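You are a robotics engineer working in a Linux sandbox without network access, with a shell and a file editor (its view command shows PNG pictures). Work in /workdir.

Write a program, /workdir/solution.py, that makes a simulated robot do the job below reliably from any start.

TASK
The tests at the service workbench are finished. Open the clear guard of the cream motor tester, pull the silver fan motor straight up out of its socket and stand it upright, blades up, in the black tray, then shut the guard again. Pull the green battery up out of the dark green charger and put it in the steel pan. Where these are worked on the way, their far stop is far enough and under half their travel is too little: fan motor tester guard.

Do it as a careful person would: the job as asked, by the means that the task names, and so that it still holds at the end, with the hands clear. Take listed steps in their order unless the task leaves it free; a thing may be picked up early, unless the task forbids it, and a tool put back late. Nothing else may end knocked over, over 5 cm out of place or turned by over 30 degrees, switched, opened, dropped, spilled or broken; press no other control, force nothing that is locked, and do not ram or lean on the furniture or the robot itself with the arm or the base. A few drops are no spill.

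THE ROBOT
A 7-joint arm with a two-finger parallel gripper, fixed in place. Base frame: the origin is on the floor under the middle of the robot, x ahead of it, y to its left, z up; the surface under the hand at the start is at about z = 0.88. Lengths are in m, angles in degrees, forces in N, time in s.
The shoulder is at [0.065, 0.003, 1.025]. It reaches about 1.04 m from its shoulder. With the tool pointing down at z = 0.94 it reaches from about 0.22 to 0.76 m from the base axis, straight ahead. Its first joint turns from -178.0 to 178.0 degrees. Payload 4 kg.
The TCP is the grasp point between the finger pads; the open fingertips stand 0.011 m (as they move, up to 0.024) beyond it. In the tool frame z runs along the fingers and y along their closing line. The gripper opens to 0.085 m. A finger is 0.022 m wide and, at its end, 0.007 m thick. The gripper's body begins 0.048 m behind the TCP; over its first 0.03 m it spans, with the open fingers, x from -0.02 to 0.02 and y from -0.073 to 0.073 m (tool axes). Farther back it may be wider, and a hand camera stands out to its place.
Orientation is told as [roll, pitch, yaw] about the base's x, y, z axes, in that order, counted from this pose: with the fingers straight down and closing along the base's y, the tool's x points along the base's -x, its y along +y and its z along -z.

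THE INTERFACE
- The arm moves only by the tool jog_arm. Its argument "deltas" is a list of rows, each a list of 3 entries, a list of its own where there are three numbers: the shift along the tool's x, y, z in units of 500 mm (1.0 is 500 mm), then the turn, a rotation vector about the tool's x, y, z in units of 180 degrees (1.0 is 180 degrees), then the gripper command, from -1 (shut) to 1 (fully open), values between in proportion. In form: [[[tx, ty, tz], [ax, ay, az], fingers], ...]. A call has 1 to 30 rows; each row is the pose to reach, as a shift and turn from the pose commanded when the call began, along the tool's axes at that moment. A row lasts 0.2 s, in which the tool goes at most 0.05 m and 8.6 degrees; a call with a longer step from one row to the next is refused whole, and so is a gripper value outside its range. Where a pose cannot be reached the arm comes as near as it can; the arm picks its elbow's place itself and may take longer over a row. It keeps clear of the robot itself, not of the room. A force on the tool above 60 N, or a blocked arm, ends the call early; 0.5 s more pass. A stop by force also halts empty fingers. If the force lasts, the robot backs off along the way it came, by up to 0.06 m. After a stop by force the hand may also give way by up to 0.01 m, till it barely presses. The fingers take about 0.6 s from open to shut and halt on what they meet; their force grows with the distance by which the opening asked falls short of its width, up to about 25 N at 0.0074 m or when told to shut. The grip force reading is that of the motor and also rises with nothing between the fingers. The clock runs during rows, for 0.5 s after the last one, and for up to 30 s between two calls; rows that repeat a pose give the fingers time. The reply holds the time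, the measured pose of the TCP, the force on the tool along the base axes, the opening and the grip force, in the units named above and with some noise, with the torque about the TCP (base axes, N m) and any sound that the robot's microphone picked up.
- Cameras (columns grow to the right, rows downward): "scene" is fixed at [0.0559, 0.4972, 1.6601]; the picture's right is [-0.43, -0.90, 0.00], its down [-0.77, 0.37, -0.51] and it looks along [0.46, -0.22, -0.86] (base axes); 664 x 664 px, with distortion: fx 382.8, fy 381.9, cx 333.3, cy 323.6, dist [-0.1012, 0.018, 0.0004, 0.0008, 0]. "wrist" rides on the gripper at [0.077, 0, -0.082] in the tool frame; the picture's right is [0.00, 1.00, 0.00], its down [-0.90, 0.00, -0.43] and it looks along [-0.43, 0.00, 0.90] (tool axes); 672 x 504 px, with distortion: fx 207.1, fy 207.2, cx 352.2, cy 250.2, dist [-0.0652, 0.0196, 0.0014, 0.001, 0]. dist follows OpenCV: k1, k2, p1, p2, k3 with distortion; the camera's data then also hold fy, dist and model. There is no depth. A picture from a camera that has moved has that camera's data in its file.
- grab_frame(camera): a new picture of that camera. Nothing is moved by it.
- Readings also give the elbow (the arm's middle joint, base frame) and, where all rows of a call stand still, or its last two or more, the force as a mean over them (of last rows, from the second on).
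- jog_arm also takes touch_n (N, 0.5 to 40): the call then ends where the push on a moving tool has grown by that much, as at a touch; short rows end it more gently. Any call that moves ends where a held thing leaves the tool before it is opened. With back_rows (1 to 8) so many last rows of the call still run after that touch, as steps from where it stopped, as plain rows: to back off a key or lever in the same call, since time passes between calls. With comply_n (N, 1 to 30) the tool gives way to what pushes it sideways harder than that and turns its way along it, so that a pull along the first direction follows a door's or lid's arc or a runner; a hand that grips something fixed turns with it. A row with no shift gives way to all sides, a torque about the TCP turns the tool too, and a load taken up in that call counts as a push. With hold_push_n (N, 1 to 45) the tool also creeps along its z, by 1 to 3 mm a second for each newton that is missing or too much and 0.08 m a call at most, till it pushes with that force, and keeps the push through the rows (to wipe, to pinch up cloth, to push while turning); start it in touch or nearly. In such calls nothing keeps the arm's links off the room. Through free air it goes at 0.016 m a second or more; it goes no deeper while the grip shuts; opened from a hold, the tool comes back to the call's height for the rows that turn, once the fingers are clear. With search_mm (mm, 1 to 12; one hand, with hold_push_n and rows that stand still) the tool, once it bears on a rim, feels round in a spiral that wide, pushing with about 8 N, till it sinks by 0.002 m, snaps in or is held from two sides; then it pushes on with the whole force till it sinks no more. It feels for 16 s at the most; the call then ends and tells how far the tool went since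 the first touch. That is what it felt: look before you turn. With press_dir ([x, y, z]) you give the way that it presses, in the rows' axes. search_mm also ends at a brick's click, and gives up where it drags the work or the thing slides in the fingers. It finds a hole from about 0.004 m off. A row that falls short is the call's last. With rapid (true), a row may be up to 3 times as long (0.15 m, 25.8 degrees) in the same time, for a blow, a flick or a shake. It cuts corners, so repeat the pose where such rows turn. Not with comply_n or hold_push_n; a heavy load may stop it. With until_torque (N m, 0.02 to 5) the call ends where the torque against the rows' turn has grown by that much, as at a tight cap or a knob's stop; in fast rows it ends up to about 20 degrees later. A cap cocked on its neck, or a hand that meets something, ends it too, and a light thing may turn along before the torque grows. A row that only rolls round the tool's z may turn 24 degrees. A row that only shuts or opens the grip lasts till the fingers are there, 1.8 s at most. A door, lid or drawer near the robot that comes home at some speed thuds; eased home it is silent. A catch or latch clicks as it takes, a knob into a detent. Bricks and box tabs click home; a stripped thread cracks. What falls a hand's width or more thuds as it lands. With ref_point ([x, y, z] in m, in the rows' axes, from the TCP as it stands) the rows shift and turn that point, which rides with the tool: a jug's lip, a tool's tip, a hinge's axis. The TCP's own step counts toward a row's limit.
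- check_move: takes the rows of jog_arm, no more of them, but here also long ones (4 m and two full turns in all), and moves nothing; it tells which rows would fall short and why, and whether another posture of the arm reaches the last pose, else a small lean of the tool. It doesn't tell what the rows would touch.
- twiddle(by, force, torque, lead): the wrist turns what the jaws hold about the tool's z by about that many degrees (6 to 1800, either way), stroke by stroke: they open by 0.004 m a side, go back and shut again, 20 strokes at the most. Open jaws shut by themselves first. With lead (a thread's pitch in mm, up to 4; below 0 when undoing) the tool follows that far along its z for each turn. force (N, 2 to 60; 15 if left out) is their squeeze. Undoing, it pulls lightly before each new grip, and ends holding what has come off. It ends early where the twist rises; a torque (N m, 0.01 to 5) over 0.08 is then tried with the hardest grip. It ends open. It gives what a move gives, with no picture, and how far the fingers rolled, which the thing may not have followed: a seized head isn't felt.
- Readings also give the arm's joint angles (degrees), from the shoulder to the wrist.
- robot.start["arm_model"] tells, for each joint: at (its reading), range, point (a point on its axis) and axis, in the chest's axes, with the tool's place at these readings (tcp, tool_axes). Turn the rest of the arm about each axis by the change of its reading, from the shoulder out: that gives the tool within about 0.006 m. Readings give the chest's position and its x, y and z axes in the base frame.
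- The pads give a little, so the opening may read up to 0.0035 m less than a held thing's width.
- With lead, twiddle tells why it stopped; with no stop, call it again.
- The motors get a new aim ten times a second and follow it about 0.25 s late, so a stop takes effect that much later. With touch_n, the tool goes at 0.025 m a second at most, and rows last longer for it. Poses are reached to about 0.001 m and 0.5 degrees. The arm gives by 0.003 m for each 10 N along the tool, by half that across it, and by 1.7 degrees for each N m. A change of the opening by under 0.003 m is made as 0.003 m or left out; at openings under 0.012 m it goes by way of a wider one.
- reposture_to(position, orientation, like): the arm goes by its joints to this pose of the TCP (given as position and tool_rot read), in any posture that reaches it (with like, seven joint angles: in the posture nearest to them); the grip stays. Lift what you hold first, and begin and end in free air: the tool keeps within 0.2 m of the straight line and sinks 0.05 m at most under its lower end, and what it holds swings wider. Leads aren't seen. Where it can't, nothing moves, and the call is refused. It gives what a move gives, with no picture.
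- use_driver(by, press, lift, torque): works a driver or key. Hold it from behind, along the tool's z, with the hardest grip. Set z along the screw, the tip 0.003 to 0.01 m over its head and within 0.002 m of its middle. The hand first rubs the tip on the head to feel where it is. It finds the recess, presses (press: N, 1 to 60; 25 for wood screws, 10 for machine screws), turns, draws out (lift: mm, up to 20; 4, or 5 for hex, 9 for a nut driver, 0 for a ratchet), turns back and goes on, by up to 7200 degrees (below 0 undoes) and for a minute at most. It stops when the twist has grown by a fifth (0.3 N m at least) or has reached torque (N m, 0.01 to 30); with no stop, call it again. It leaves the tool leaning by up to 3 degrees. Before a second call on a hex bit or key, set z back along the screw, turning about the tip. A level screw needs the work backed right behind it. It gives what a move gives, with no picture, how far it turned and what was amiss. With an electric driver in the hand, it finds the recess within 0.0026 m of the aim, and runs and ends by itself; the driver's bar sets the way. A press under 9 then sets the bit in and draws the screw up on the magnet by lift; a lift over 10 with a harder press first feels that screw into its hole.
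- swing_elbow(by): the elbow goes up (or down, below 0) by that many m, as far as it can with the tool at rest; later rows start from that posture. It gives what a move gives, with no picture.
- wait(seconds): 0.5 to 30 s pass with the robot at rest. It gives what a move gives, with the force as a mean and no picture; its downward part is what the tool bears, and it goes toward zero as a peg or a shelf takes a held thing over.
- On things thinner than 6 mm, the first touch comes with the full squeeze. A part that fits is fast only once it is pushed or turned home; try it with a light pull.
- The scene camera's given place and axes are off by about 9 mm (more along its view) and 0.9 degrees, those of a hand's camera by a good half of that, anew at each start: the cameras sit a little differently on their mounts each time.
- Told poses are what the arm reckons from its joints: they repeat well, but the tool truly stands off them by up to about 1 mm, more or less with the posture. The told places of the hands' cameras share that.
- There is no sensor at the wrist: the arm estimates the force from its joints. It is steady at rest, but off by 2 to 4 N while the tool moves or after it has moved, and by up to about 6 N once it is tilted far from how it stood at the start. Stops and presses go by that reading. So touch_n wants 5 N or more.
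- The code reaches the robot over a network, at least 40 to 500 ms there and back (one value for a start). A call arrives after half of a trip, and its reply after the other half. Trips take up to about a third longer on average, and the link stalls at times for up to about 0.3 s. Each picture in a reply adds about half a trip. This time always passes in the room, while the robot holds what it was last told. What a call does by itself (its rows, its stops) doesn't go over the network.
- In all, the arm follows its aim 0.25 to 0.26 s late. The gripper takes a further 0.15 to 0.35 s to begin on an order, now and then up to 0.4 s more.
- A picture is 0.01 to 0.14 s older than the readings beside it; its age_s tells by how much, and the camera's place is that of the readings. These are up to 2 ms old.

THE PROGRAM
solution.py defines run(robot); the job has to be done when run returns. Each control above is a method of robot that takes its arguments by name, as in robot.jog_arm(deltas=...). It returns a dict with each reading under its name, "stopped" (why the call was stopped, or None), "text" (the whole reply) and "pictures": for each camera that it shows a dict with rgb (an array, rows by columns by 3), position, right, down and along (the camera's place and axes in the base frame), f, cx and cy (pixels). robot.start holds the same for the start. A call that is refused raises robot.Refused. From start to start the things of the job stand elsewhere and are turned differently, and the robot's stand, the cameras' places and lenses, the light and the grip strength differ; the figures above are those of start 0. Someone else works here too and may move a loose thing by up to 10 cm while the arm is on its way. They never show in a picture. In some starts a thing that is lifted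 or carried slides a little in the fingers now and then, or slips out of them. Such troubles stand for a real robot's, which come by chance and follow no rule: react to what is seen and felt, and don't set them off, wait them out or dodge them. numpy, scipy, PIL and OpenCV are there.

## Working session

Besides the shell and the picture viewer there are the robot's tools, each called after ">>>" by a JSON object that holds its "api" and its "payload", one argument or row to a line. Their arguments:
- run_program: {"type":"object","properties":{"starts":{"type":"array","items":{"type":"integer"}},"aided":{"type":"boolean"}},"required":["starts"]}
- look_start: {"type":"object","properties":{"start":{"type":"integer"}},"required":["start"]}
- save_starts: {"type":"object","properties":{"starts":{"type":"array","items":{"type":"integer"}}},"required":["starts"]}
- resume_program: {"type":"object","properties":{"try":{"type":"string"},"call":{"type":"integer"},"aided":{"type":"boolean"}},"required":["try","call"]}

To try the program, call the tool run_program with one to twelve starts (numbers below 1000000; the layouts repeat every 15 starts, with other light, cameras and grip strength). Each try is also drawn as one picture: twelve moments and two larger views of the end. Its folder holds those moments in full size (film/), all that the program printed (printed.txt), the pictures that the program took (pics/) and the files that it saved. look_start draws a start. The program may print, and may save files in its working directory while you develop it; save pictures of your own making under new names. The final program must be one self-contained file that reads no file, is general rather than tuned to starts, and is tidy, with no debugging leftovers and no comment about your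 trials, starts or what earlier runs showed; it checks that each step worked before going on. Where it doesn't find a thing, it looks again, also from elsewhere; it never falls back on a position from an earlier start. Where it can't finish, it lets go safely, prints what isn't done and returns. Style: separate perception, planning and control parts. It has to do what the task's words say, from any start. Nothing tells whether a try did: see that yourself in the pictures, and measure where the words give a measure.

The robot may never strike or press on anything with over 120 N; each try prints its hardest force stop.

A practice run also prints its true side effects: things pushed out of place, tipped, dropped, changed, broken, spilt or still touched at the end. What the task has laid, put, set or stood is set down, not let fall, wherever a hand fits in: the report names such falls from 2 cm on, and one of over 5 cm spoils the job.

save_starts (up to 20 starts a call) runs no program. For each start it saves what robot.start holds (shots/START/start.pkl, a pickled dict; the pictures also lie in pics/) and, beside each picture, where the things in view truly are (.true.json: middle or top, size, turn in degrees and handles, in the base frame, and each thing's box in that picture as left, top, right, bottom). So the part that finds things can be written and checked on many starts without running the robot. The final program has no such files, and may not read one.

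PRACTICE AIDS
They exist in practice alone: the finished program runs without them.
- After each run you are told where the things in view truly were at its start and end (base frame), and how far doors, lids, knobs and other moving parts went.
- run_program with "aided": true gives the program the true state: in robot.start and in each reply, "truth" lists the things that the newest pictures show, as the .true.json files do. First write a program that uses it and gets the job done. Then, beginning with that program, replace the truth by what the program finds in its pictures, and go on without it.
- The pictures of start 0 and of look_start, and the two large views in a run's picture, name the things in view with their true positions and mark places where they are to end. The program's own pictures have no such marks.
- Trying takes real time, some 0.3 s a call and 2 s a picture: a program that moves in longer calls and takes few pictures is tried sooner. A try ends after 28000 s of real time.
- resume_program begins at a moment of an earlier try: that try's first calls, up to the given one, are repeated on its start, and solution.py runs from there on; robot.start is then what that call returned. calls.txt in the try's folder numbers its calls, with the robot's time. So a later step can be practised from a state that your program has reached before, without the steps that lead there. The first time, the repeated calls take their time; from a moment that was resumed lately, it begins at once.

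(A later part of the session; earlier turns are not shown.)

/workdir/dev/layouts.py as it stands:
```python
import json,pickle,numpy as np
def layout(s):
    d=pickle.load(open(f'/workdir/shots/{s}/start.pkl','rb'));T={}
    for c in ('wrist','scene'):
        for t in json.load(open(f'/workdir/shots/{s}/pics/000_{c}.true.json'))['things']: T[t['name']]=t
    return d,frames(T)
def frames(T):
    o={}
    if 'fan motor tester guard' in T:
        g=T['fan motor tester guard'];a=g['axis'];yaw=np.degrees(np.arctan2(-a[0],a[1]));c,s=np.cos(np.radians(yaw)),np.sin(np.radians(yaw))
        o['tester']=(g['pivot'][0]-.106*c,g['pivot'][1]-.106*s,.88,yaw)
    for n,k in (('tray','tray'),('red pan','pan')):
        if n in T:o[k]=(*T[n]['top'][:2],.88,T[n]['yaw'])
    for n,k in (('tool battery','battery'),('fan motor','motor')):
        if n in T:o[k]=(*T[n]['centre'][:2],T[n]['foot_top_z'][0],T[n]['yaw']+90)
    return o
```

```bash
cd /workdir && ls . src dev && wc -l src/* && cat src/p0*.py && cat dev/mk.sh dev/log.py dev/ns.py
```

```text
.:
__pycache__
dev
pics
runs
shots
solution.py
src
start0

dev:
aided_job.py
base.py
c1.png
c1.py
c2.png
cam.py
cams.pk
crop.py
data.py
e1.py
e2.py
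e3.py
fans.pk
iktest.py
layouts.py
log.py
m1.png
m1.py
m2.png
m2.py
m3.png
m3.py
m4.png
m4.py
mk.sh
mk_aided.sh
model3.py
mont.py
ns.py
p1_before_weights.py
p5.py
p6.py
plantest.py
pt.py
r1.py
show.py
show2.py
summ.py
summ.txt
t1.py
t2.py
t3.py
t4.py
t5.py
t6.py
u.py
u1.py
u10.py
u11.py
u2.py
u3.py
u4.py
u5.py
u6.py
u7.py
u8.py
u9.py
v.png
w.py
x1.py
yaws.pk

src:
p0_common.py
p1_perception.py
p2_planning.py
p3_control.py
p4_job.py
  130 src/p0_common.py
  515 src/p1_perception.py
  406 src/p2_planning.py
   81 src/p3_control.py
  366 src/p4_job.py
 1498 total
"""Clear the service workbench: fan motor into the black tray, battery into the steel pan.

Parts: geometry and the things' dimensions, perception, planning, control, and the job.
Lengths are in m and angles in degrees.
"""
import copy
import itertools
from dataclasses import dataclass

import cv2
import numpy as np
from scipy import ndimage
from scipy.spatial.transform import Rotation

# ======================================================================================
# Geometry and the dimensions of the things
# ======================================================================================

X, Y, Z = np.eye(3)
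CORNERS = np.array(list(itertools.product((-0.5, 0.5), repeat=3)))
FINGERS_DOWN = np.diag([1.0, -1.0, -1.0])
BENCH_Z = 0.88

# The tester's frame lies on the bench under the socket, with x from its front to its back.
DECK_Z = 0.05
HINGE = np.array([0.106, 0.0, 0.100])
HANDLE = np.array([-0.136, 0.0, 0.112])
HANDLE_THICKNESS = 0.011
GUARD_OPEN = 95.0

MOTOR_SIZE = np.array([0.074, 0.074, 0.050])
FAN_RADIUS = 0.064
FAN_Z = 0.066
BATTERY_SIZE = np.array([0.076, 0.048, 0.050])
BAY_Z = 0.035
TRAY_SIZE = np.array([0.160, 0.114, 0.041])
PAN_SIZE = np.array([0.240, 0.160, 0.055])
FLOOR_Z = 0.004


class Unfinished(Exception):
    """A step of the job cannot be completed."""


def rot(axis, angle):
    return Rotation.from_rotvec(np.radians(angle) * axis).as_matrix()


def wrap(angle, period=360.0):
    return (angle + period / 2) % period - period / 2


@dataclass
class Frame:
    """A position with three axes (the columns of R), in the robot's base frame."""
    p: np.ndarray
    R: np.ndarray

    @staticmethod
    def upright(x, y, z, yaw):
        return Frame(np.array([x, y, z], float), rot(Z, yaw))

    @property
    def yaw(self):
        return float(np.degrees(np.arctan2(self.R[1, 0], self.R[0, 0])))

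    @property
    def tilt(self):
        return float(np.degrees(np.arccos(np.clip(self.R[2, 2], -1, 1))))

    def levelled(self):
        """The same frame, stood upright by the least turn."""
        return Frame(self.p, Rotation.align_vectors(Z, self.R[:, 2])[0].as_matrix() @ self.R)

    def at(self, local):
        return self.p + np.asarray(local) @ self.R.T

    def local(self, points):
        return (np.asarray(points) - self.p) @ self.R

    def __matmul__(self, other):
        return Frame(self.at(other.p), self.R @ other.R)

    def inverse(self):
        return Frame(-self.p @ self.R, self.R.T)

    def shifted(self, shift):
        return Frame(self.p + shift, self.R)

    def at_height(self, z):
        return self.shifted((z - self.p[2]) * Z)

    def spun(self, angle):
        """The same frame, turned about its own z."""
        return Frame(self.p, self.R @ rot(Z, angle))

    def backed(self, distance):
        """The same frame, drawn back along its own z."""
        return self.shifted(-distance * self.R[:, 2])

    def distance(self, other):
        return float(np.linalg.norm(self.p - other.p))

    def turn_to(self, other):
        """The rotation vector, in this frame's axes and in degrees, that leads to other."""
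        return Rotation.from_matrix(self.R.T @ other.R).as_rotvec(degrees=True)

    def towards(self, other, part):
        turn = Rotation.from_rotvec(part * self.turn_to(other), degrees=True).as_matrix()
        return Frame(self.p + part * (other.p - self.p), self.R @ turn)


BASE = Frame.upright(0, 0, 0, 0)


def swung(tester, angle):
    """The frame that rides with the guard; it is the tester's own when the guard is shut."""
    return tester @ Frame(HINGE - rot(Y, angle) @ HINGE, rot(Y, angle))


def leaning(heading, lean):
    """Tool axes with the fingers leaning from straight down towards heading, camera on top."""
    return rot(Z, heading) @ rot(Y, -lean) @ FINGERS_DOWN


def facing_motor(distance, height, lean):
    """A tool pose in the motor's frame, with the fingers level with each other."""
    return Frame(np.array([-distance, 0.0, height]), leaning(0, lean))


cd /workdir; cat src/p0_common.py src/p1_perception.py src/p2_planning.py src/p3_control.py src/p4_job.py dev/log.py "$@" > solution.py; python -c "import solution"


# ---- development logging ----
np.set_printoptions(precision=3,suppress=True,linewidth=200)
_ST={}
def _log(*a):
    with open('log.txt','a') as f: print('t%.0f'%_ST['job'].arm.reply['time'] if 'job' in _ST and hasattr(_ST['job'],'arm') else '',*a,file=f)
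def _fmt(x):
    if isinstance(x,Frame): return '(%s y%.1f t%.1f)'%(x.p,x.yaw,x.tilt)
    if isinstance(x,(str,float,int,bool,np.ndarray)) or x is None: return str(x)[:40]
    if isinstance(x,(list,tuple)): return '[%d]'%len(x)
    return type(x).__name__
def _wrap(cls,name,extra=lambda s:'',args=True):
    f=getattr(cls,name)
    def g(s,*a,**k):
        if cls is Job: _ST['job']=s
        try: r=f(s,*a,**k)
        except Unfinished as e: _log(name,'RAISED',e); raise
        _log(name,*map(_fmt,a if args else ()),'->',_fmt(r),extra(s)); return r
    setattr(cls,name,g)
_quality=quality
def quality(m,v,p):
    _ST['q'],_ST['raw']=_quality(m,v,p),p
    return _ST['q']
for _n in('find_level','find_loose','find_near'): _wrap(Eyes,_n,lambda s:'q%.2f'%_ST['q']+(' raw'+_fmt(_ST['raw']))*bool(_ST['q']<.57)+' pic%d'%_ST.get('pic',0))
_wrap(Eyes,'guard_angle',lambda s:'q%.2f'%_ST['q'],False)
_wrap(Eyes,'motor_under'); _wrap(Eyes,'calibrate_hand',lambda s:s.hand_camera.offset)
for _n in('__init__','has_moved','motor_grip','set_down','let_go','take','carry','seek','motor_stands','battery_lies'): _wrap(Job,_n,lambda s:'op %.4f tcp %s'%(s.arm.opening,s.arm.pose.p))
_wrap(Arm,'lower',lambda s:s.pose.p)
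_wrap(Planner,'route',args=False)
_c=Planner.choose
def _choose(s,*a,**k):
    try: o,q=_c(s,*a,**k)
    except Unfinished as e: _log('choose RAISED',e,len(a[0])); raise
    if len(o.poses)>12: _log('choose cost %.2f n%d'%(o.cost,len(a[0])))
    return o,q
Planner.choose=_choose
_t=Arm._take
def _take(s,r,c=None):
    _t(s,r,c)
    x=[l for l in r.get('text','').split('\n') if 'sound' in l or 'hear' in l or 'out of reach' in l]
    if r.get('stopped') or x: _log('  stop:',str(r.get('stopped'))[:70],x,s.pose.p,'op',s.opening,r['force'])
Arm._take=_take
for _n in('hand_view','scene_view'):
    def _mk(f):
        def g(s): _ST['pic']=_ST.get('pic',0)+1; return f(s)
        return g
    setattr(Eyes,_n,_mk(getattr(Eyes,_n)))
import sys,glob,pickle,re,json,os,time;sys.path.insert(0,'/workdir/dev')
from layouts import *
for _f in('p0_common','p1_perception','p2_planning','p3_control','p4_job'): exec(open(f'/workdir/src/{_f}.py').read())
def on_outline(e,eyes): return prominence(e,eyes)>0.1
for _f,_a in(('data','def shots'),('u','RUNS='),('w','def pics')):
    _s=open(f'/workdir/dev/{_f}.py').read();exec(_s[_s.index(_a):].split("if __name__")[0])
np.set_printoptions(precision=3,suppress=True,linewidth=200)
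_q=quality;ST={}
def quality(m,v,p):
    ST.update(q=_q(m,v,p),m=m,p=p,v=v);return ST['q']
def last(size=.1,n=260,k=0):
    MODELS['_']=ST['m'];return crop(ST['v'][k],[('_',ST['p'])],ST['p'].at(ST['m'].middle),size,n)
def tool_of(run,n):
    d=pic(pics(run)[n]);c=Frame(np.array(d['position']),Rotation.from_matrix(np.array([d['right'],d['down'],d['along']]).T).as_matrix())
    return c@CAM.inverse()
_d=next(shots('015_start6/*motor_up'));CAM=Frame(_d['p'],_d['R']).inverse()@View(_d['pic'],Camera(0,0)).told
def lean(g): return 180-g.tilt
```

```bash
cd /workdir && cat src/p1*.py | head -420
```

```text
# ======================================================================================
# Perception
# ======================================================================================

# Warmth, greenness and lightness, as log ratios to the bench's wood: usual values and spreads.
COLOURS = {
    "wood": ((0.0, 0.0, 0.0), (0.20, 0.08, 0.55)),
    "cream": ((-0.46, 0.0, 0.45), (0.17, 0.08, 0.35)),
    "steel": ((-0.52, -0.03, 0.10), (0.17, 0.06, 0.65)),
    "black": ((-0.56, -0.04, -1.30), (0.22, 0.09, 0.85)),
    "glossy black": ((-0.56, -0.04, -1.00), (0.22, 0.09, 1.30)),
    "display": ((-0.70, 0.25, -2.00), (0.45, 0.40, 0.80)),
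    "key": ((-0.75, 0.55, 0.10), (0.50, 0.35, 0.60)),
    "charger": ((-0.53, 0.07, -0.75), (0.15, 0.06, 0.50)),
    "battery": ((-0.64, 0.11, -0.35), (0.14, 0.05, 0.60)),
    "hub": ((-0.47, -0.03, -0.65), (0.22, 0.09, 0.90)),
    "silver": ((-0.50, -0.03, 0.05), (0.28, 0.10, 1.40)),
}
BLURS = (1.0, 2.0, 3.5)
FINGERTIP_ROW, PALM_ROW = 280, 385

# Which of x, y, z and the turns about them are unknown.
FIXED = np.zeros(6)
ON_A_LEVEL = np.array([1.0, 1, 0, 0, 0, 1])
BETWEEN_PADS = np.array([1.0, 0, 1, 0, 1, 0])
ANYHOW = np.ones(6)


@dataclass
class Model:
    """What a thing looks like, sampled in its own frame."""
    edges: np.ndarray    # rows of a point, a direction and the normals of the two faces there
    patches: np.ndarray  # rows of a point, a normal and the index of a colour

    def __add__(self, other):
        return Model(np.vstack([self.edges, other.edges]), np.vstack([self.patches, other.patches]))

    def placed(self, frame):
        edges, patches = self.edges @ frame.R.T, self.patches.copy()
        edges[:, 0] += frame.p
        patches[:, :3], patches[:, 3:6] = frame.at(patches[:, :3]), patches[:, 3:6] @ frame.R.T
        return Model(edges, patches)

    def where(self, test):
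        return Model(self.edges[test(self.edges[:, 0])], self.patches[test(self.patches[:, :3])])

    @property
    def middle(self):
        return self.edges[:, 0].mean(axis=0)

    @property
    def radius(self):
        return np.linalg.norm(self.edges[:, 0] - self.middle, axis=1).mean()


def rectangle(x0, x1, y0, y1, z):
    return np.array([[x0, y0, z], [x1, y0, z], [x1, y1, z], [x0, y1, z]])


def centred(length, width, z):
    return rectangle(-length / 2, length / 2, -width / 2, width / 2, z)


def circle(radius, z, count=10):
    return np.array([rot(Z, 360 * k / count) @ [radius, 0, z] for k in range(count)])


def spread_over(corners, counts):
    """A grid of points inside a four-sided face."""
    u, v = [part.reshape(-1, 1) for part in np.meshgrid(*[(np.arange(n) + 0.5) / n for n in counts])]
    a, b, c, d = corners
    return (1 - v) * (a + u * (b - a)) + v * (d + u * (c - d))


def painted(points, colour, normal=Z):
    rows = [[*point, *normal, list(COLOURS).index(colour)] for point in points]
    return Model(np.empty((0, 4, 3)), np.array(rows))


def along_sides(corners, ends, normals, others, spacing, rounding):
    """Edge points between each corner and its end, short of the rounded part at both."""
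    rows = []
    for a, b, normal, other in zip(*np.broadcast_arrays(corners, ends, normals, others)):
        length = np.linalg.norm(b - a)
        count = round((length - 2 * rounding) / spacing)
        for place in rounding + (np.arange(count) + 0.5) / max(count, 1) * (length - 2 * rounding):
            rows.append([a + place / length * (b - a), (b - a) / length, normal, other])
    return Model(np.reshape(rows, (-1, 4, 3)), np.empty((0, 7)))


def outline(top, bottom=None, spacing=0.012, rounding=0.0):
    """The edges of a convex solid between two level polygons, or of one flat polygon."""
    after = np.roll(top, -1, axis=0)
    if bottom is None:
        return along_sides(top, after, Z, -Z, spacing, rounding)
    sides = np.cross(after - top, top - bottom)
    sides /= np.linalg.norm(sides, axis=1, keepdims=True)
    return (along_sides(top, after, sides, Z, spacing, rounding)
            + along_sides(bottom, np.roll(bottom, -1, axis=0), sides, -Z, spacing, rounding)
            + along_sides(top, bottom, sides, np.roll(sides, 1, axis=0), spacing, rounding))


def block(x0, x1, y0, y1, z0, z1, colour, counts, spacing=0.012):
    top = rectangle(x0, x1, y0, y1, z1)
    return outline(top, top - (z1 - z0) * Z if z1 > z0 else None, spacing) + painted(spread_over(top, counts), colour)


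def rounded_box(middle, size, radius, colour, spacing=0.008):
    """A box with rounded edges; it is a rod where it is just two radii wide and high."""
    inner, parts = np.array(size) / 2 - radius, []
    for along, half in zip(np.eye(3), inner):
        for angle in range(15, 360 * (half > 0), 30):
            out = rot(along, angle) @ np.roll(along, 1)
            point = np.sign(out.round(6)) * inner + radius * out
            normals = rot(along, -15) @ out, rot(along, 15) @ out
            parts.append(along_sides([point - half * along], point + half * along, *normals, spacing, 0.0))
    for axis, side in itertools.product(range(3), (-1, 1)):
        points = spread_over(np.roll(centred(2, 2, side), axis + 1, axis=1) * inner, (3, 3))
        parts.append(painted(np.unique(points, axis=0), colour, side * np.eye(3)[axis]))
    return sum(parts[1:], parts[0]).placed(BASE.shifted(middle))


def motor_solid(motor):
    return motor.at(CORNERS * MOTOR_SIZE + MOTOR_SIZE[2] / 2 * Z)


def battery_solid(battery):
    return battery.at(CORNERS * BATTERY_SIZE * 1.1)


def surroundings(length, width):
    corners = centred(length, width, 0.0)
    return painted(np.linspace(corners, np.roll(corners, 1, axis=0), 4, endpoint=False).reshape(-1, 3), "wood")


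def tester_model():
    top = rectangle(-0.2092, 0.129, -0.129, 0.129, DECK_Z - 0.002)
    deck = outline(top, top * [1, 1, 0], 0.016, 0.012)
    return (deck.where(lambda p: (p[:, 0] < 0.1) & (p[:, 2] > 0.04))
            + painted(spread_over(rectangle(-0.203, -0.187, -0.125, 0.125, DECK_Z), (1, 8)), "cream")
            + painted(spread_over(rectangle(-0.155, -0.06, -0.12, 0.12, DECK_Z), (2, 6)), "cream")
            + block(-0.1835, -0.1562, 0.011, 0.1093, DECK_Z + 0.001, DECK_Z + 0.001, "display", (2, 6), 0.007)
            + block(-0.1795, -0.160, -0.060, -0.0205, DECK_Z + 0.001, DECK_Z + 0.006, "key", (2, 3), 0.008)
            + block(-0.188, -0.153, -0.111, -0.0897, DECK_Z + 0.002, DECK_Z + 0.008, "key", (3, 2), 0.008))


def handle_model():
    width = HANDLE_THICKNESS
    model = rounded_box(HANDLE, (width, 0.087, width), width / 2, "black")
    for y in (-0.05, 0.05):
        model += rounded_box(HANDLE + [0.02, y, 0], (0.031, width, width), width / 2, "black", 0.005)
    return model


def charger_model():
    top = rectangle(-0.108, 0.058, -0.167, 0.046, BAY_Z)
    model = outline(top, top - BAY_Z * Z, 0.016, 0.008) + painted(spread_over(top, (4, 6)), "charger")
    model += block(-0.064, -0.029, -0.162, -0.141, BAY_Z + 0.002, BAY_Z + 0.008, "key", (3, 2), 0.008)
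    for y in (0.0037, -0.0763):
        model += block(-0.095, -0.076, y - 0.023, y + 0.023, BAY_Z, BAY_Z, "display", (1, 3), 0.008)
    return model + surroundings(0.21, 0.26).placed(Frame.upright(-0.025, -0.06, 0, 0))


def tray_model():
    rim = centred(0.156, 0.110, TRAY_SIZE[2])
    return (outline(rim, centred(0.150, 0.104, 0), 0.008, 0.012)
            + painted(spread_over(rim, (7, 5)), "glossy black") + surroundings(0.21, 0.165))


def pan_model():
    rim = centred(0.251, 0.171, PAN_SIZE[2])
    return (outline(rim, spacing=0.012, rounding=0.02)
            + outline(centred(0.235, 0.155, PAN_SIZE[2]), spacing=0.024, rounding=0.02)
            + painted(spread_over(rim, (7, 5)), "steel") + surroundings(0.31, 0.23))


def battery_model():
    """About the battery's middle; the middle of its faces may bear print."""
    half = BATTERY_SIZE / 2
    top = centred(*BATTERY_SIZE[:2] - 0.001, half[2] - 0.001)
    model = outline(top, top * [1, 1, -1], 0.008, 0.005)
    for axis, side in itertools.product(range(3), (-1, 1)):
        points = spread_over(np.roll(centred(2, 2, side), axis + 1, axis=1) * half, (5, 5))
        model += painted(points[np.abs(points[:, 0]) > 0.022], "battery", side * np.eye(3)[axis])
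    return model


def fan_model():
    """The hub and the blades, in the motor's frame, which lies under its middle."""
    model = outline(circle(0.014, 0.008), circle(0.014, -0.008), 0.008) + painted(circle(0.007, 0.008), "hub")
    for out in circle(1, 0):
        model += painted([0.014 * out + 0.004 * Z, 0.014 * out - 0.004 * Z], "hub", out)
    blade = block(0.016, 0.062, -0.014, 0.014, 0.0, 0.0, "silver", (3, 2), 0.009).where(lambda p: p[:, 0] > 0.02)
    for k in range(5):
        model += blade.placed(BASE.spun(72 * k))
    return model.placed(BASE.shifted(FAN_Z * Z))


FAN, MOTOR_BODY = fan_model(), rounded_box(MOTOR_SIZE[2] / 2 * Z, MOTOR_SIZE, 0.006, "silver")
MODELS = {"tester": tester_model(), "handle": handle_model(), "charger": charger_model(), "tray": tray_model(),
          "pan": pan_model(), "battery": battery_model(), "motor": MOTOR_BODY + FAN}
LEAST_QUALITY = {"tester": 0.5, "handle": 0.4, "charger": 0.42, "tray": 0.57, "pan": 0.55, "battery": 0.55,
                 "motor": 0.5}


class Camera:
    """Holds how a camera sits off the place that is told for it."""

    def __init__(self, shift, turn):
        self.doubt = np.repeat([shift, np.radians(turn)], 3)
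        self.offset = np.zeros(6)


class View:
    """An undistorted picture with maps of its colours and edges."""

    def __init__(self, picture, camera, lowest_row=None):
        self.camera = camera
        axes = np.array([picture["right"], picture["down"], picture["along"]]).T
        self.told = Frame(np.array(picture["position"]), Rotation.from_matrix(axes).as_matrix())
        lens = np.array([[picture["f"], 0, picture["cx"]], [0, picture["fy"], picture["cy"]], [0, 0, 1]])
        self.lens = lens + [[0, 0, 30], [0, 0, 30], [0, 0, 0]]
        height, width = picture["rgb"].shape[:2]
        x, y = cv2.initUndistortRectifyMap(lens, np.array(picture["dist"]), None, self.lens,
                                           (width + 60, height + 60), cv2.CV_32FC1)
        seen = (x > 2) & (x < width - 3) & (y > 2) & (y < (lowest_row or height - 3))
        seen[[0, -1]], seen[:, [0, -1]] = False, False
        self.seen = seen[..., None].astype(np.float32)
        self.rgb = cv2.remap(picture["rgb"].astype(np.float32), x, y, cv2.INTER_LINEAR,
                             borderMode=cv2.BORDER_REPLICATE)
        self.colours = self._colour_maps()
        self.gradient, self.edges = self._edge_maps()

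    def _colour_maps(self):
        red, green, blue = np.log(cv2.GaussianBlur(self.rgb, (0, 0), 1.0) + 8).transpose(2, 0, 1)
        tone = np.dstack([red - blue, green - (red + blue) / 2, green])
        wood = (red - blue > 0.42) & (red - green > 0.12) & (green > 3.6)
        tone -= np.median(tone[wood], axis=0) if wood.sum() > 2000 else np.float32([0.65, 0.05, 4.7])
        maps = [1 / (1 + (((tone - np.float32(usual)) / np.float32(spread)) ** 2).sum(axis=2) ** 2 / 2)
                for usual, spread in COLOURS.values()]
        return (2 * np.dstack(maps) - 1) * self.seen

    def _edge_maps(self):
        """The gradient of each channel, and edge directions as doubled angles at several blurs."""
        soft = cv2.GaussianBlur(np.sqrt(self.rgb + 8), (0, 0), 0.8)
        gx, gy = (cv2.Sobel(soft, -1, dx, 1 - dx, scale=1 / 8) * self.seen for dx in (1, 0))
        doubled = np.dstack([(gy * gy - gx * gx).sum(axis=2), -2 * (gx * gy).sum(axis=2)])
        doubled /= np.linalg.norm(doubled, axis=2, keepdims=True) + 0.06
        return np.stack([gx, gy], axis=3), [cv2.GaussianBlur(doubled, (0, 0), blur) * blur ** 0.6 * self.seen
                                            for blur in BLURS]

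    def without(self, solids):
        """The same view with convex solids, each given by its corners, left out of it."""
        view = copy.copy(self)
        view.seen = self.seen.copy()
        for corners in solids:
            hull = cv2.convexHull(np.int32(np.clip(self.project(corners), -4000, 4000) + 0.5))
            cv2.fillConvexPoly(view.seen, hull, 0)
            cv2.polylines(view.seen, [hull], True, 0, 4)
        view.colours, view.gradient = self.colours * view.seen, self.gradient * view.seen[..., None]
        view.edges = [edges * view.seen for edges in self.edges]
        return view

    def relative_to(self, frame):
        view = copy.copy(self)
        view.told = frame.inverse() @ self.told
        return view

    def frame(self, change=0.0):
        offset = self.camera.offset + change
        return self.told @ Frame(offset[:3], Rotation.from_rotvec(offset[3:]).as_matrix())

    def project(self, points, change=0.0):
        ray = self.frame(change).local(points) @ self.lens.T
        return ray[..., :2] / np.maximum(ray[..., 2:], 0.01)

    def _pixels(self, rays):
        depth = np.maximum(rays[:, 2], 0.01)
        u, v = rays[:, 0] / depth, rays[:, 1] / depth
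        height, width = self.seen.shape[:2]
        index = np.clip(v + 0.5, 0, height - 1).astype(int) * width + np.clip(u + 0.5, 0, width - 1).astype(int)
        return u, v, index * (rays[:, 2] > 0.01)

    def in_sight(self, model, pose):
        """The share of the model that the picture shows."""
        rays = self.frame().local(pose.at(model.edges[:, 0])) @ self.lens.T
        share = self.seen.reshape(-1)[self._pixels(rays)[2]].mean()
        return share * facing(model.patches, pose.local(self.frame().p)[None]).any()

    def rate(self, model, p, R, level=None):
        """How well the model's colours, and its edges at a level of blur, fit in many poses."""
        frame = self.frame()
        to_image = self.lens @ frame.R.T
        turn, shift = np.float32(to_image @ R), np.float32((p - frame.p) @ to_image.T)[..., None]
        eye = np.float32(np.einsum("nij,ni->nj", R, frame.p - p))
        points, colours = np.float32(model.patches[:, :3]), model.patches[:, 6].astype(int)
        shown = facing(model.patches, eye)
        index = self._pixels(turn @ points.T + shift)[2]
        fit = self.colours.reshape(-1)[index * len(COLOURS) + colours]
        colour = (fit * shown).sum(axis=1) / np.maximum(shown.sum(axis=1), 1)
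        if level is None:
            return colour
        points, directions = np.float32(model.edges[:, :2]).transpose(1, 0, 2)
        shown = prominence(model.edges, eye) * shown.any(axis=1, keepdims=True)
        u, v, index = self._pixels(turn @ points.T + shift)
        along = turn @ directions.T
        du, dv = along[:, 0] - u * along[:, 2], along[:, 1] - v * along[:, 2]
        edge = self.edges[level].reshape(-1, 2)[index]
        fit = (edge[..., 0] * (du * du - dv * dv) + edge[..., 1] * 2 * du * dv) / (du * du + dv * dv + 1e-9)
        extent = np.maximum(shown.sum(axis=1), 1)  # poses that show more of the model count for more
        return (colour + (fit * shown).sum(axis=1) / np.sqrt(extent * extent.max())) / 2

    def nearest_edges(self, model, pose, reach):
        """For the outline's points: the normals in the picture, the edges' pixels and their trust."""
        edges = model.edges[prominence(model.edges, pose.local(self.frame().p)[None])[0] > 0.15]
        pixels = self.project(pose.at(edges[:, 0]))
        normals = (self.project(pose.at(edges[:, 0] + 0.001 * edges[:, 1])) - pixels) @ [[0, 1], [-1, 0]]
        normals /= np.linalg.norm(normals, axis=1, keepdims=True) + 1e-9
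        steps = np.arange(-reach, reach + 0.1, 0.25)
        line = np.float32(pixels[:, None] + steps[:, None] * normals[:, None])
        gradient = np.stack([cv2.remap(self.gradient[..., k].copy(), line, None, cv2.INTER_CUBIC)
                             for k in (0, 1)], axis=3)
        strength = np.linalg.norm((gradient * normals[:, None, None]).sum(axis=3), axis=2)
        peak = strength > np.maximum(np.roll(strength, 1, axis=1), np.roll(strength, -1, axis=1))
        peak[:, [0, -1]] = False
        best = np.argmax(strength * peak / (1 + (steps / reach) ** 2), axis=1)
        found = (strength * peak)[np.arange(len(best)), best]
        return edges[:, 0], normals, line[np.arange(len(best)), best], found ** 2 / (found ** 2 + 0.1)


def facing(patches, eyes):
    """Which patches each eye sees at more than a grazing angle."""
    heights = eyes @ patches[:, 3:6].T - (patches[:, :3] * patches[:, 3:6]).sum(axis=1)
    return heights > 0.3 * np.linalg.norm(eyes, axis=1, keepdims=True)


def prominence(edges, eyes):
    """How much of each edge each eye sees on the outline, where just one of its two faces is turned to it."""
    first, second = (eyes @ edges[:, k].T - (edges[:, 0] * edges[:, k]).sum(axis=1) for k in (2, 3))
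    scale = np.linalg.norm(eyes, axis=1, keepdims=True) * np.linalg.norm(edges[:, 2] - edges[:, 3], axis=1)
    return np.float32((first * second < 0) * np.abs(first - second) / scale)


def rate(model, views, p, R, level=None):
    parts = np.array_split(np.arange(len(p)), 1 + len(p) // 2000)
    return np.concatenate([np.mean([view.rate(model, p[k], R[k], level) for view in views], axis=0)
                           for k in parts])


def quality(model, views, pose):
    """How well the part of the model that is in sight fits; more than 0.5 is a good fit."""
    in_sight = np.mean([view.in_sight(model, pose) for view in views])
    return rate(model, views, pose.p[None], pose.R[None], 0)[0] / max(in_sight, 0.5)


def best_of(model, views, poses):
    p, R = np.array([f.p for f in poses]), np.array([f.R for f in poses])
    return int(np.argmax(rate(model, views, p, R, 0) + rate(model, views, p, R, 1)))


def search(model, views, p, R, freedom, random):
    """Climb from the most promising of many seed poses to the pose that fits the views best."""
    best = np.argsort(-rate(model, views, p, R))[:max(len(p) // 6, 20000)]
    p, R = p[best], R[best]
    score = rate(model, views, p, R, 2)
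    tries = int(4 * freedom.sum())
    for count, stride, level in ((300, 0.008, 2), (200, 0.006, 2), (120, 0.005, 2), (70, 0.004, 1), (40, 0.003, 1),
                                 (25, 0.002, 1), (15, 0.002, 0), (10, 0.001, 0), (10, 0.001, 0)):
        best = np.argsort(-score)[:count]
        steps = random.normal(size=(len(best), tries, 6)) * freedom * np.repeat([stride, stride / model.radius], 3)
        steps[:, 0] = 0
        middles = ((p + R @ model.middle)[best, None] + steps[..., :3]).reshape(-1, 3)
        R = Rotation.from_rotvec(steps[..., 3:].reshape(-1, 3)).as_matrix() @ np.repeat(R[best], tries, axis=0)
        p = middles - R @ model.middle
        score = rate(model, views, p, R, level)
        winners = score.reshape(-1, tries).argmax(axis=1) + tries * np.arange(len(best))
        p, R, score = p[winners], R[winners], score[winners]
    return Frame(p[score.argmax()], R[score.argmax()])


def fit(views, matches, pose, freedom, camera, tolerance):
    """One robust least-squares step for a pose, and for a camera's offset, towards matched pixels."""
    def moved(change):
        return Frame(pose.p + change[:3], Rotation.from_rotvec(change[3:6]).as_matrix() @ pose.R)

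    def misses(change):
        return np.concatenate([((view.project(moved(change).at(points), change[6:]) - pixels) * normals).sum(axis=1)
                               for view, (points, normals, pixels, _) in zip(views, matches)])

    doubt = np.concatenate([freedom * np.repeat([0.01, 0.1], 3), camera.doubt if camera else FIXED])
    free = np.flatnonzero(doubt)
    trust, miss = np.concatenate([match[3] for match in matches]), misses(np.zeros(12))
    slopes = np.array([(misses(1e-5 * np.eye(12)[k]) - miss) / 1e-5 for k in free]).T * doubt[free]
    so_far = np.concatenate([FIXED, camera.offset if camera else FIXED])[free] / doubt[free]
    step = np.zeros(len(free))
    for _ in range(4):
        weights = trust / (1 + ((miss + slopes @ step) / tolerance) ** 2)
        step = -np.linalg.solve(slopes.T * weights @ slopes + np.eye(len(free)), slopes.T * weights @ miss + so_far)
    change = np.zeros(12)
    change[free] = step * doubt[free]
    if camera:
        camera.offset += change[6:]
    return moved(change)


def adjust(model, views, pose, freedom, camera=None):
    """Fit the pose to the edges to a fraction of a pixel, and with it a camera's offset."""
    for reach in (4, 3, 2, 2):
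        pose = fit(views, [view.nearest_edges(model, pose, reach) for view in views], pose, freedom, camera, reach / 3)
    return pose


def adjust_motor(views, pose, freedom):
    """Like adjust, for the motor. Also gives its model, with the freely turning fan set as it is seen."""
    for _ in range(2):
        spin, turn = 2 * best_of(FAN, views, [pose.spun(angle) for angle in range(0, 72, 2)]), 0
        if freedom.all():
            blade = rectangle(0, FAN_RADIUS, -0.015, 0.015, FAN_Z)
            between = [view.without([pose.spun(spin + 72 * k).at(blade) for k in range(5)]) for view in views]
            turn = best_of(MOTOR_BODY, between, [pose.spun(angle) for angle in range(90)])
```

```bash
cd /workdir && cat src/p1*.py | tail -n +420; cat src/p3*.py
```

```text
            turn = best_of(MOTOR_BODY, between, [pose.spun(angle) for angle in range(90)])
        fan = FAN.placed(BASE.spun(spin - turn))
        eyes = pose.local([view.frame().p for view in views]) - FAN_Z * Z
        from_above = (eyes[:, 2] > 0.4 * np.linalg.norm(eyes, axis=1)).all()
        pose = adjust(fan if from_above else MOTOR_BODY + fan, views, pose.spun(turn), freedom)
    return pose, MOTOR_BODY + fan


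def reconcile(sightings, pose, freedom):
    """Shift a camera and a pose until the points of each sighting appear in its view where they were sighted."""
    matches = []
    for view, points, sighted in sightings:
        matches.append((np.repeat(points, 2, axis=0), np.tile(np.eye(2), (len(points), 1)),
                        np.repeat(view.project(sighted), 2, axis=0), np.full(2 * len(points), 0.1)))
    views = [view for view, _, _ in sightings]
    for _ in range(2):
        pose = fit(views, matches, pose, freedom, views[0].camera, 5.0)
    return pose


class Eyes:
    """Takes pictures and finds the things in them. What is not found is given as None."""

    def __init__(self, robot):
        self.robot = robot
        self.hand_camera, self.scene_camera = Camera(0.005, 0.5), Camera(0.009, 0.9)
        self.random = np.random.default_rng(0)

    def hand_view(self, lowest_row=FINGERTIP_ROW):
        return View(self.robot.grab_frame(camera="wrist")["pictures"]["wrist"], self.hand_camera, lowest_row)

    def scene_view(self):
        return View(self.robot.grab_frame(camera="scene")["pictures"]["scene"], self.scene_camera)

    def _seeds(self, centre, radius, heights, count):
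        """Upright poses scattered over a disc and a range of heights."""
        bearing, yaw = self.random.uniform(-np.pi, np.pi, (2, count))
        distance = radius * np.sqrt(self.random.random(count))
        p = np.c_[centre[0] + distance * np.cos(bearing), centre[1] + distance * np.sin(bearing),
                  self.random.uniform(*heights, count)]
        return p, Rotation.from_rotvec(yaw[:, None] * Z).as_matrix()

    def _best(self, name, views, seeds, freedom, leniency=0.0):
        model, pose = MODELS[name], search(MODELS[name], views, *seeds, freedom, self.random)
        if name == "motor":
            pose, model = adjust_motor(views, pose, freedom)
        else:
            pose = adjust(model, views, pose, freedom)
        return pose if quality(model, views, pose) > LEAST_QUALITY[name] - leniency else None

    def find_level(self, name, views, centre, radius, height=BENCH_Z, leniency=0.0):
        """A thing that stands level at a known height."""
        seeds = self._seeds(centre, radius, (height, height), int(10000 + 150000 * radius ** 2))
        return self._best(name, views, seeds, ON_A_LEVEL, leniency)

    def find_loose(self, name, views, centre, radius):
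        """A thing that may lie in any way, on the bench or on another thing."""
        p, R = self._seeds(centre, radius, (BENCH_Z + 0.02, BENCH_Z + 0.14), int(60000 + 2e6 * radius ** 2))
        tilts = self._seeds(Z, 1.0, (0, 0), len(p))[0] * self.random.choice([0.3, 1.8], (len(p), 1))
        R = Rotation.from_rotvec(tilts).as_matrix() @ R
        return self._best(name, views, (p - R @ MODELS[name].middle, R), ANYHOW)

    def find_near(self, name, views, pose, spread):
        """A thing that is about at the pose, but may be turned about its own z."""
        p, spin = self._seeds(pose.p, spread, pose.p[2] + np.array([-spread, spread]), 20000)
        tilts = Rotation.from_rotvec(self.random.normal(size=p.shape) * spread * 6).as_matrix()
        return self._best(name, views, (p, tilts @ pose.R @ spin), ANYHOW)

    def motor_grip(self, view, tool):
        """The tool's pose in the frame of the held motor, which can slide and swing between the pads."""
        views = [view.relative_to(tool)]
        steps = np.arange(0.022, 0.054, 0.003)
        poses = [facing_motor(*grip).inverse() for grip in itertools.product(steps, steps, range(55, 140, 3))]
        p, R = np.array([pose.p for pose in poses]), np.array([pose.R for pose in poses])
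        spins = [MOTOR_BODY + FAN.placed(BASE.spun(spin)) for spin in range(0, 72, 8)]
        by_edges = [rate(model, views, p, R, 2) - rate(model, views, p, R) / 2 for model in spins]
        pose, model = adjust_motor(views, poses[np.max(by_edges, axis=0).argmax()], BETWEEN_PADS)
        return pose.inverse() if quality(model, views, pose) > LEAST_QUALITY["motor"] - 0.1 else None

    def guard_angle(self, views, tester):
        angles = np.arange(-3, GUARD_OPEN + 3, 0.25)
        angle = angles[best_of(MODELS["handle"], views, [swung(tester, angle) for angle in angles])]
        seen = quality(MODELS["handle"], views, swung(tester, angle)) > LEAST_QUALITY["handle"]
        return angle if seen else None

    def calibrate_hand(self, views, tester):
        """Correct the hand camera from views of the tester from several sides; gives its pose."""
        poses = [self.find_level("tester", [view], tester.p, 0.05, leniency=0.1) for view in views]
        if not all(poses):
            return None
        model = MODELS["tester"] + MODELS["handle"]
        points = MODELS["tester"].edges[::8, 0]
        tester = reconcile([(view, points, pose.at(points)) for view, pose in zip(views, poses)], poses[0], ON_A_LEVEL)
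        return adjust(model, views, tester, ON_A_LEVEL, self.hand_camera)


# ======================================================================================
# Control
# ======================================================================================

READING_ZERO = np.diag([-1.0, 1.0, -1.0])


class Arm:
    """Sends tool poses to the robot and keeps track of what is commanded."""

    def __init__(self, robot):
        self.robot = robot
        self.width = FULL_OPENING
        self._take(robot.start)

    def _take(self, reply, commanded=None):
        self.reply = reply
        turn = Rotation.from_euler("xyz", reply["tool_rot"], degrees=True).as_matrix()
        self.pose = Frame(np.array(reply["position"]), turn @ READING_ZERO)
        self.commanded = commanded or self.pose
        self.joints = np.array(reply["joint angles"])
        self.opening = reply["opening"]

    def _call(self, control, **arguments):
        try:
            return control(**arguments)
        except self.robot.Refused as refusal:
            raise Unfinished(f"the robot refused a move: {refusal}") from refusal

    def _send(self, poses, bound=False, **manner):
        """Run one row for each pose. True if the last one was reached without a stop."""
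        base, fingers = self.commanded, 2 * self.width / FULL_OPENING - 1
        rows = [[(base.local(f.p) / 0.5).tolist(), (base.turn_to(f) / 180).tolist(), fingers] for f in poses]
        reply = self._call(self.robot.jog_arm, deltas=rows, **manner)
        done = not reply["stopped"] and "out of reach" not in reply["text"]
        self._take(reply, poses[-1] if done and bound else None)
        return done

    def follow(self, poses, step=0.03, bound=False, **manner):
        """Pass through the poses, easing in and out. bound: the hand holds a fixed thing."""
        way = [self.commanded] + list(poses)
        legs = [max(np.linalg.norm(b.p - a.p) / step, np.linalg.norm(a.turn_to(b)) / 7, 1e-6)
                for a, b in zip(way, way[1:])]
        marks = np.concatenate([[0], np.cumsum(legs)])
        speeds = np.ones(int(np.ceil(marks[-1])) + 1)
        speeds[[0, -1]] = 0.5
        places = np.interp(np.cumsum(speeds) / speeds.sum() * marks[-1], marks, np.arange(len(way)))
        leg = np.minimum(places.astype(int), len(legs) - 1)
        rows = [way[k].towards(way[k + 1], place - k) for k, place in zip(leg, places)]
        calls = np.array_split(np.arange(len(rows)), int(np.ceil(len(rows) / 30)))
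        return all(self._send([rows[i] for i in call], bound, **manner) for call in calls)

    def feel(self, pose, force=7.0):
        """Creep to the pose. True if something was touched on the way."""
        return not self.follow([pose], step=0.004, touch_n=force)

    def set_fingers(self, width, bound=False):
        self.width = width
        self._send([self.commanded], bound)

    def holds(self, width):
        return self.width == 0 and abs(self.opening - width) < 0.007

    def lower(self, landing):
        """Lower a held thing until it bears on something; an early touch counts once it is felt twice."""
        while True:
            before = self.pose
            touched = self.feel(landing.shifted(-0.012 * Z), 6.0)
            if not touched or self.pose.distance(before) < 0.005 or self.pose.p[2] < landing.p[2] + 0.005:
                return

    def reposture(self, pose, joints):
        angles = Rotation.from_matrix(pose.R @ READING_ZERO).as_euler("xyz", degrees=True)
        self._take(self._call(self.robot.reposture_to, position=pose.p.tolist(), orientation=angles.tolist(),
                              like=joints.tolist()))
        return not self.reply["stopped"]

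    def rest(self):
        self._take(self.robot.wait(seconds=0.5), self.commanded)
```

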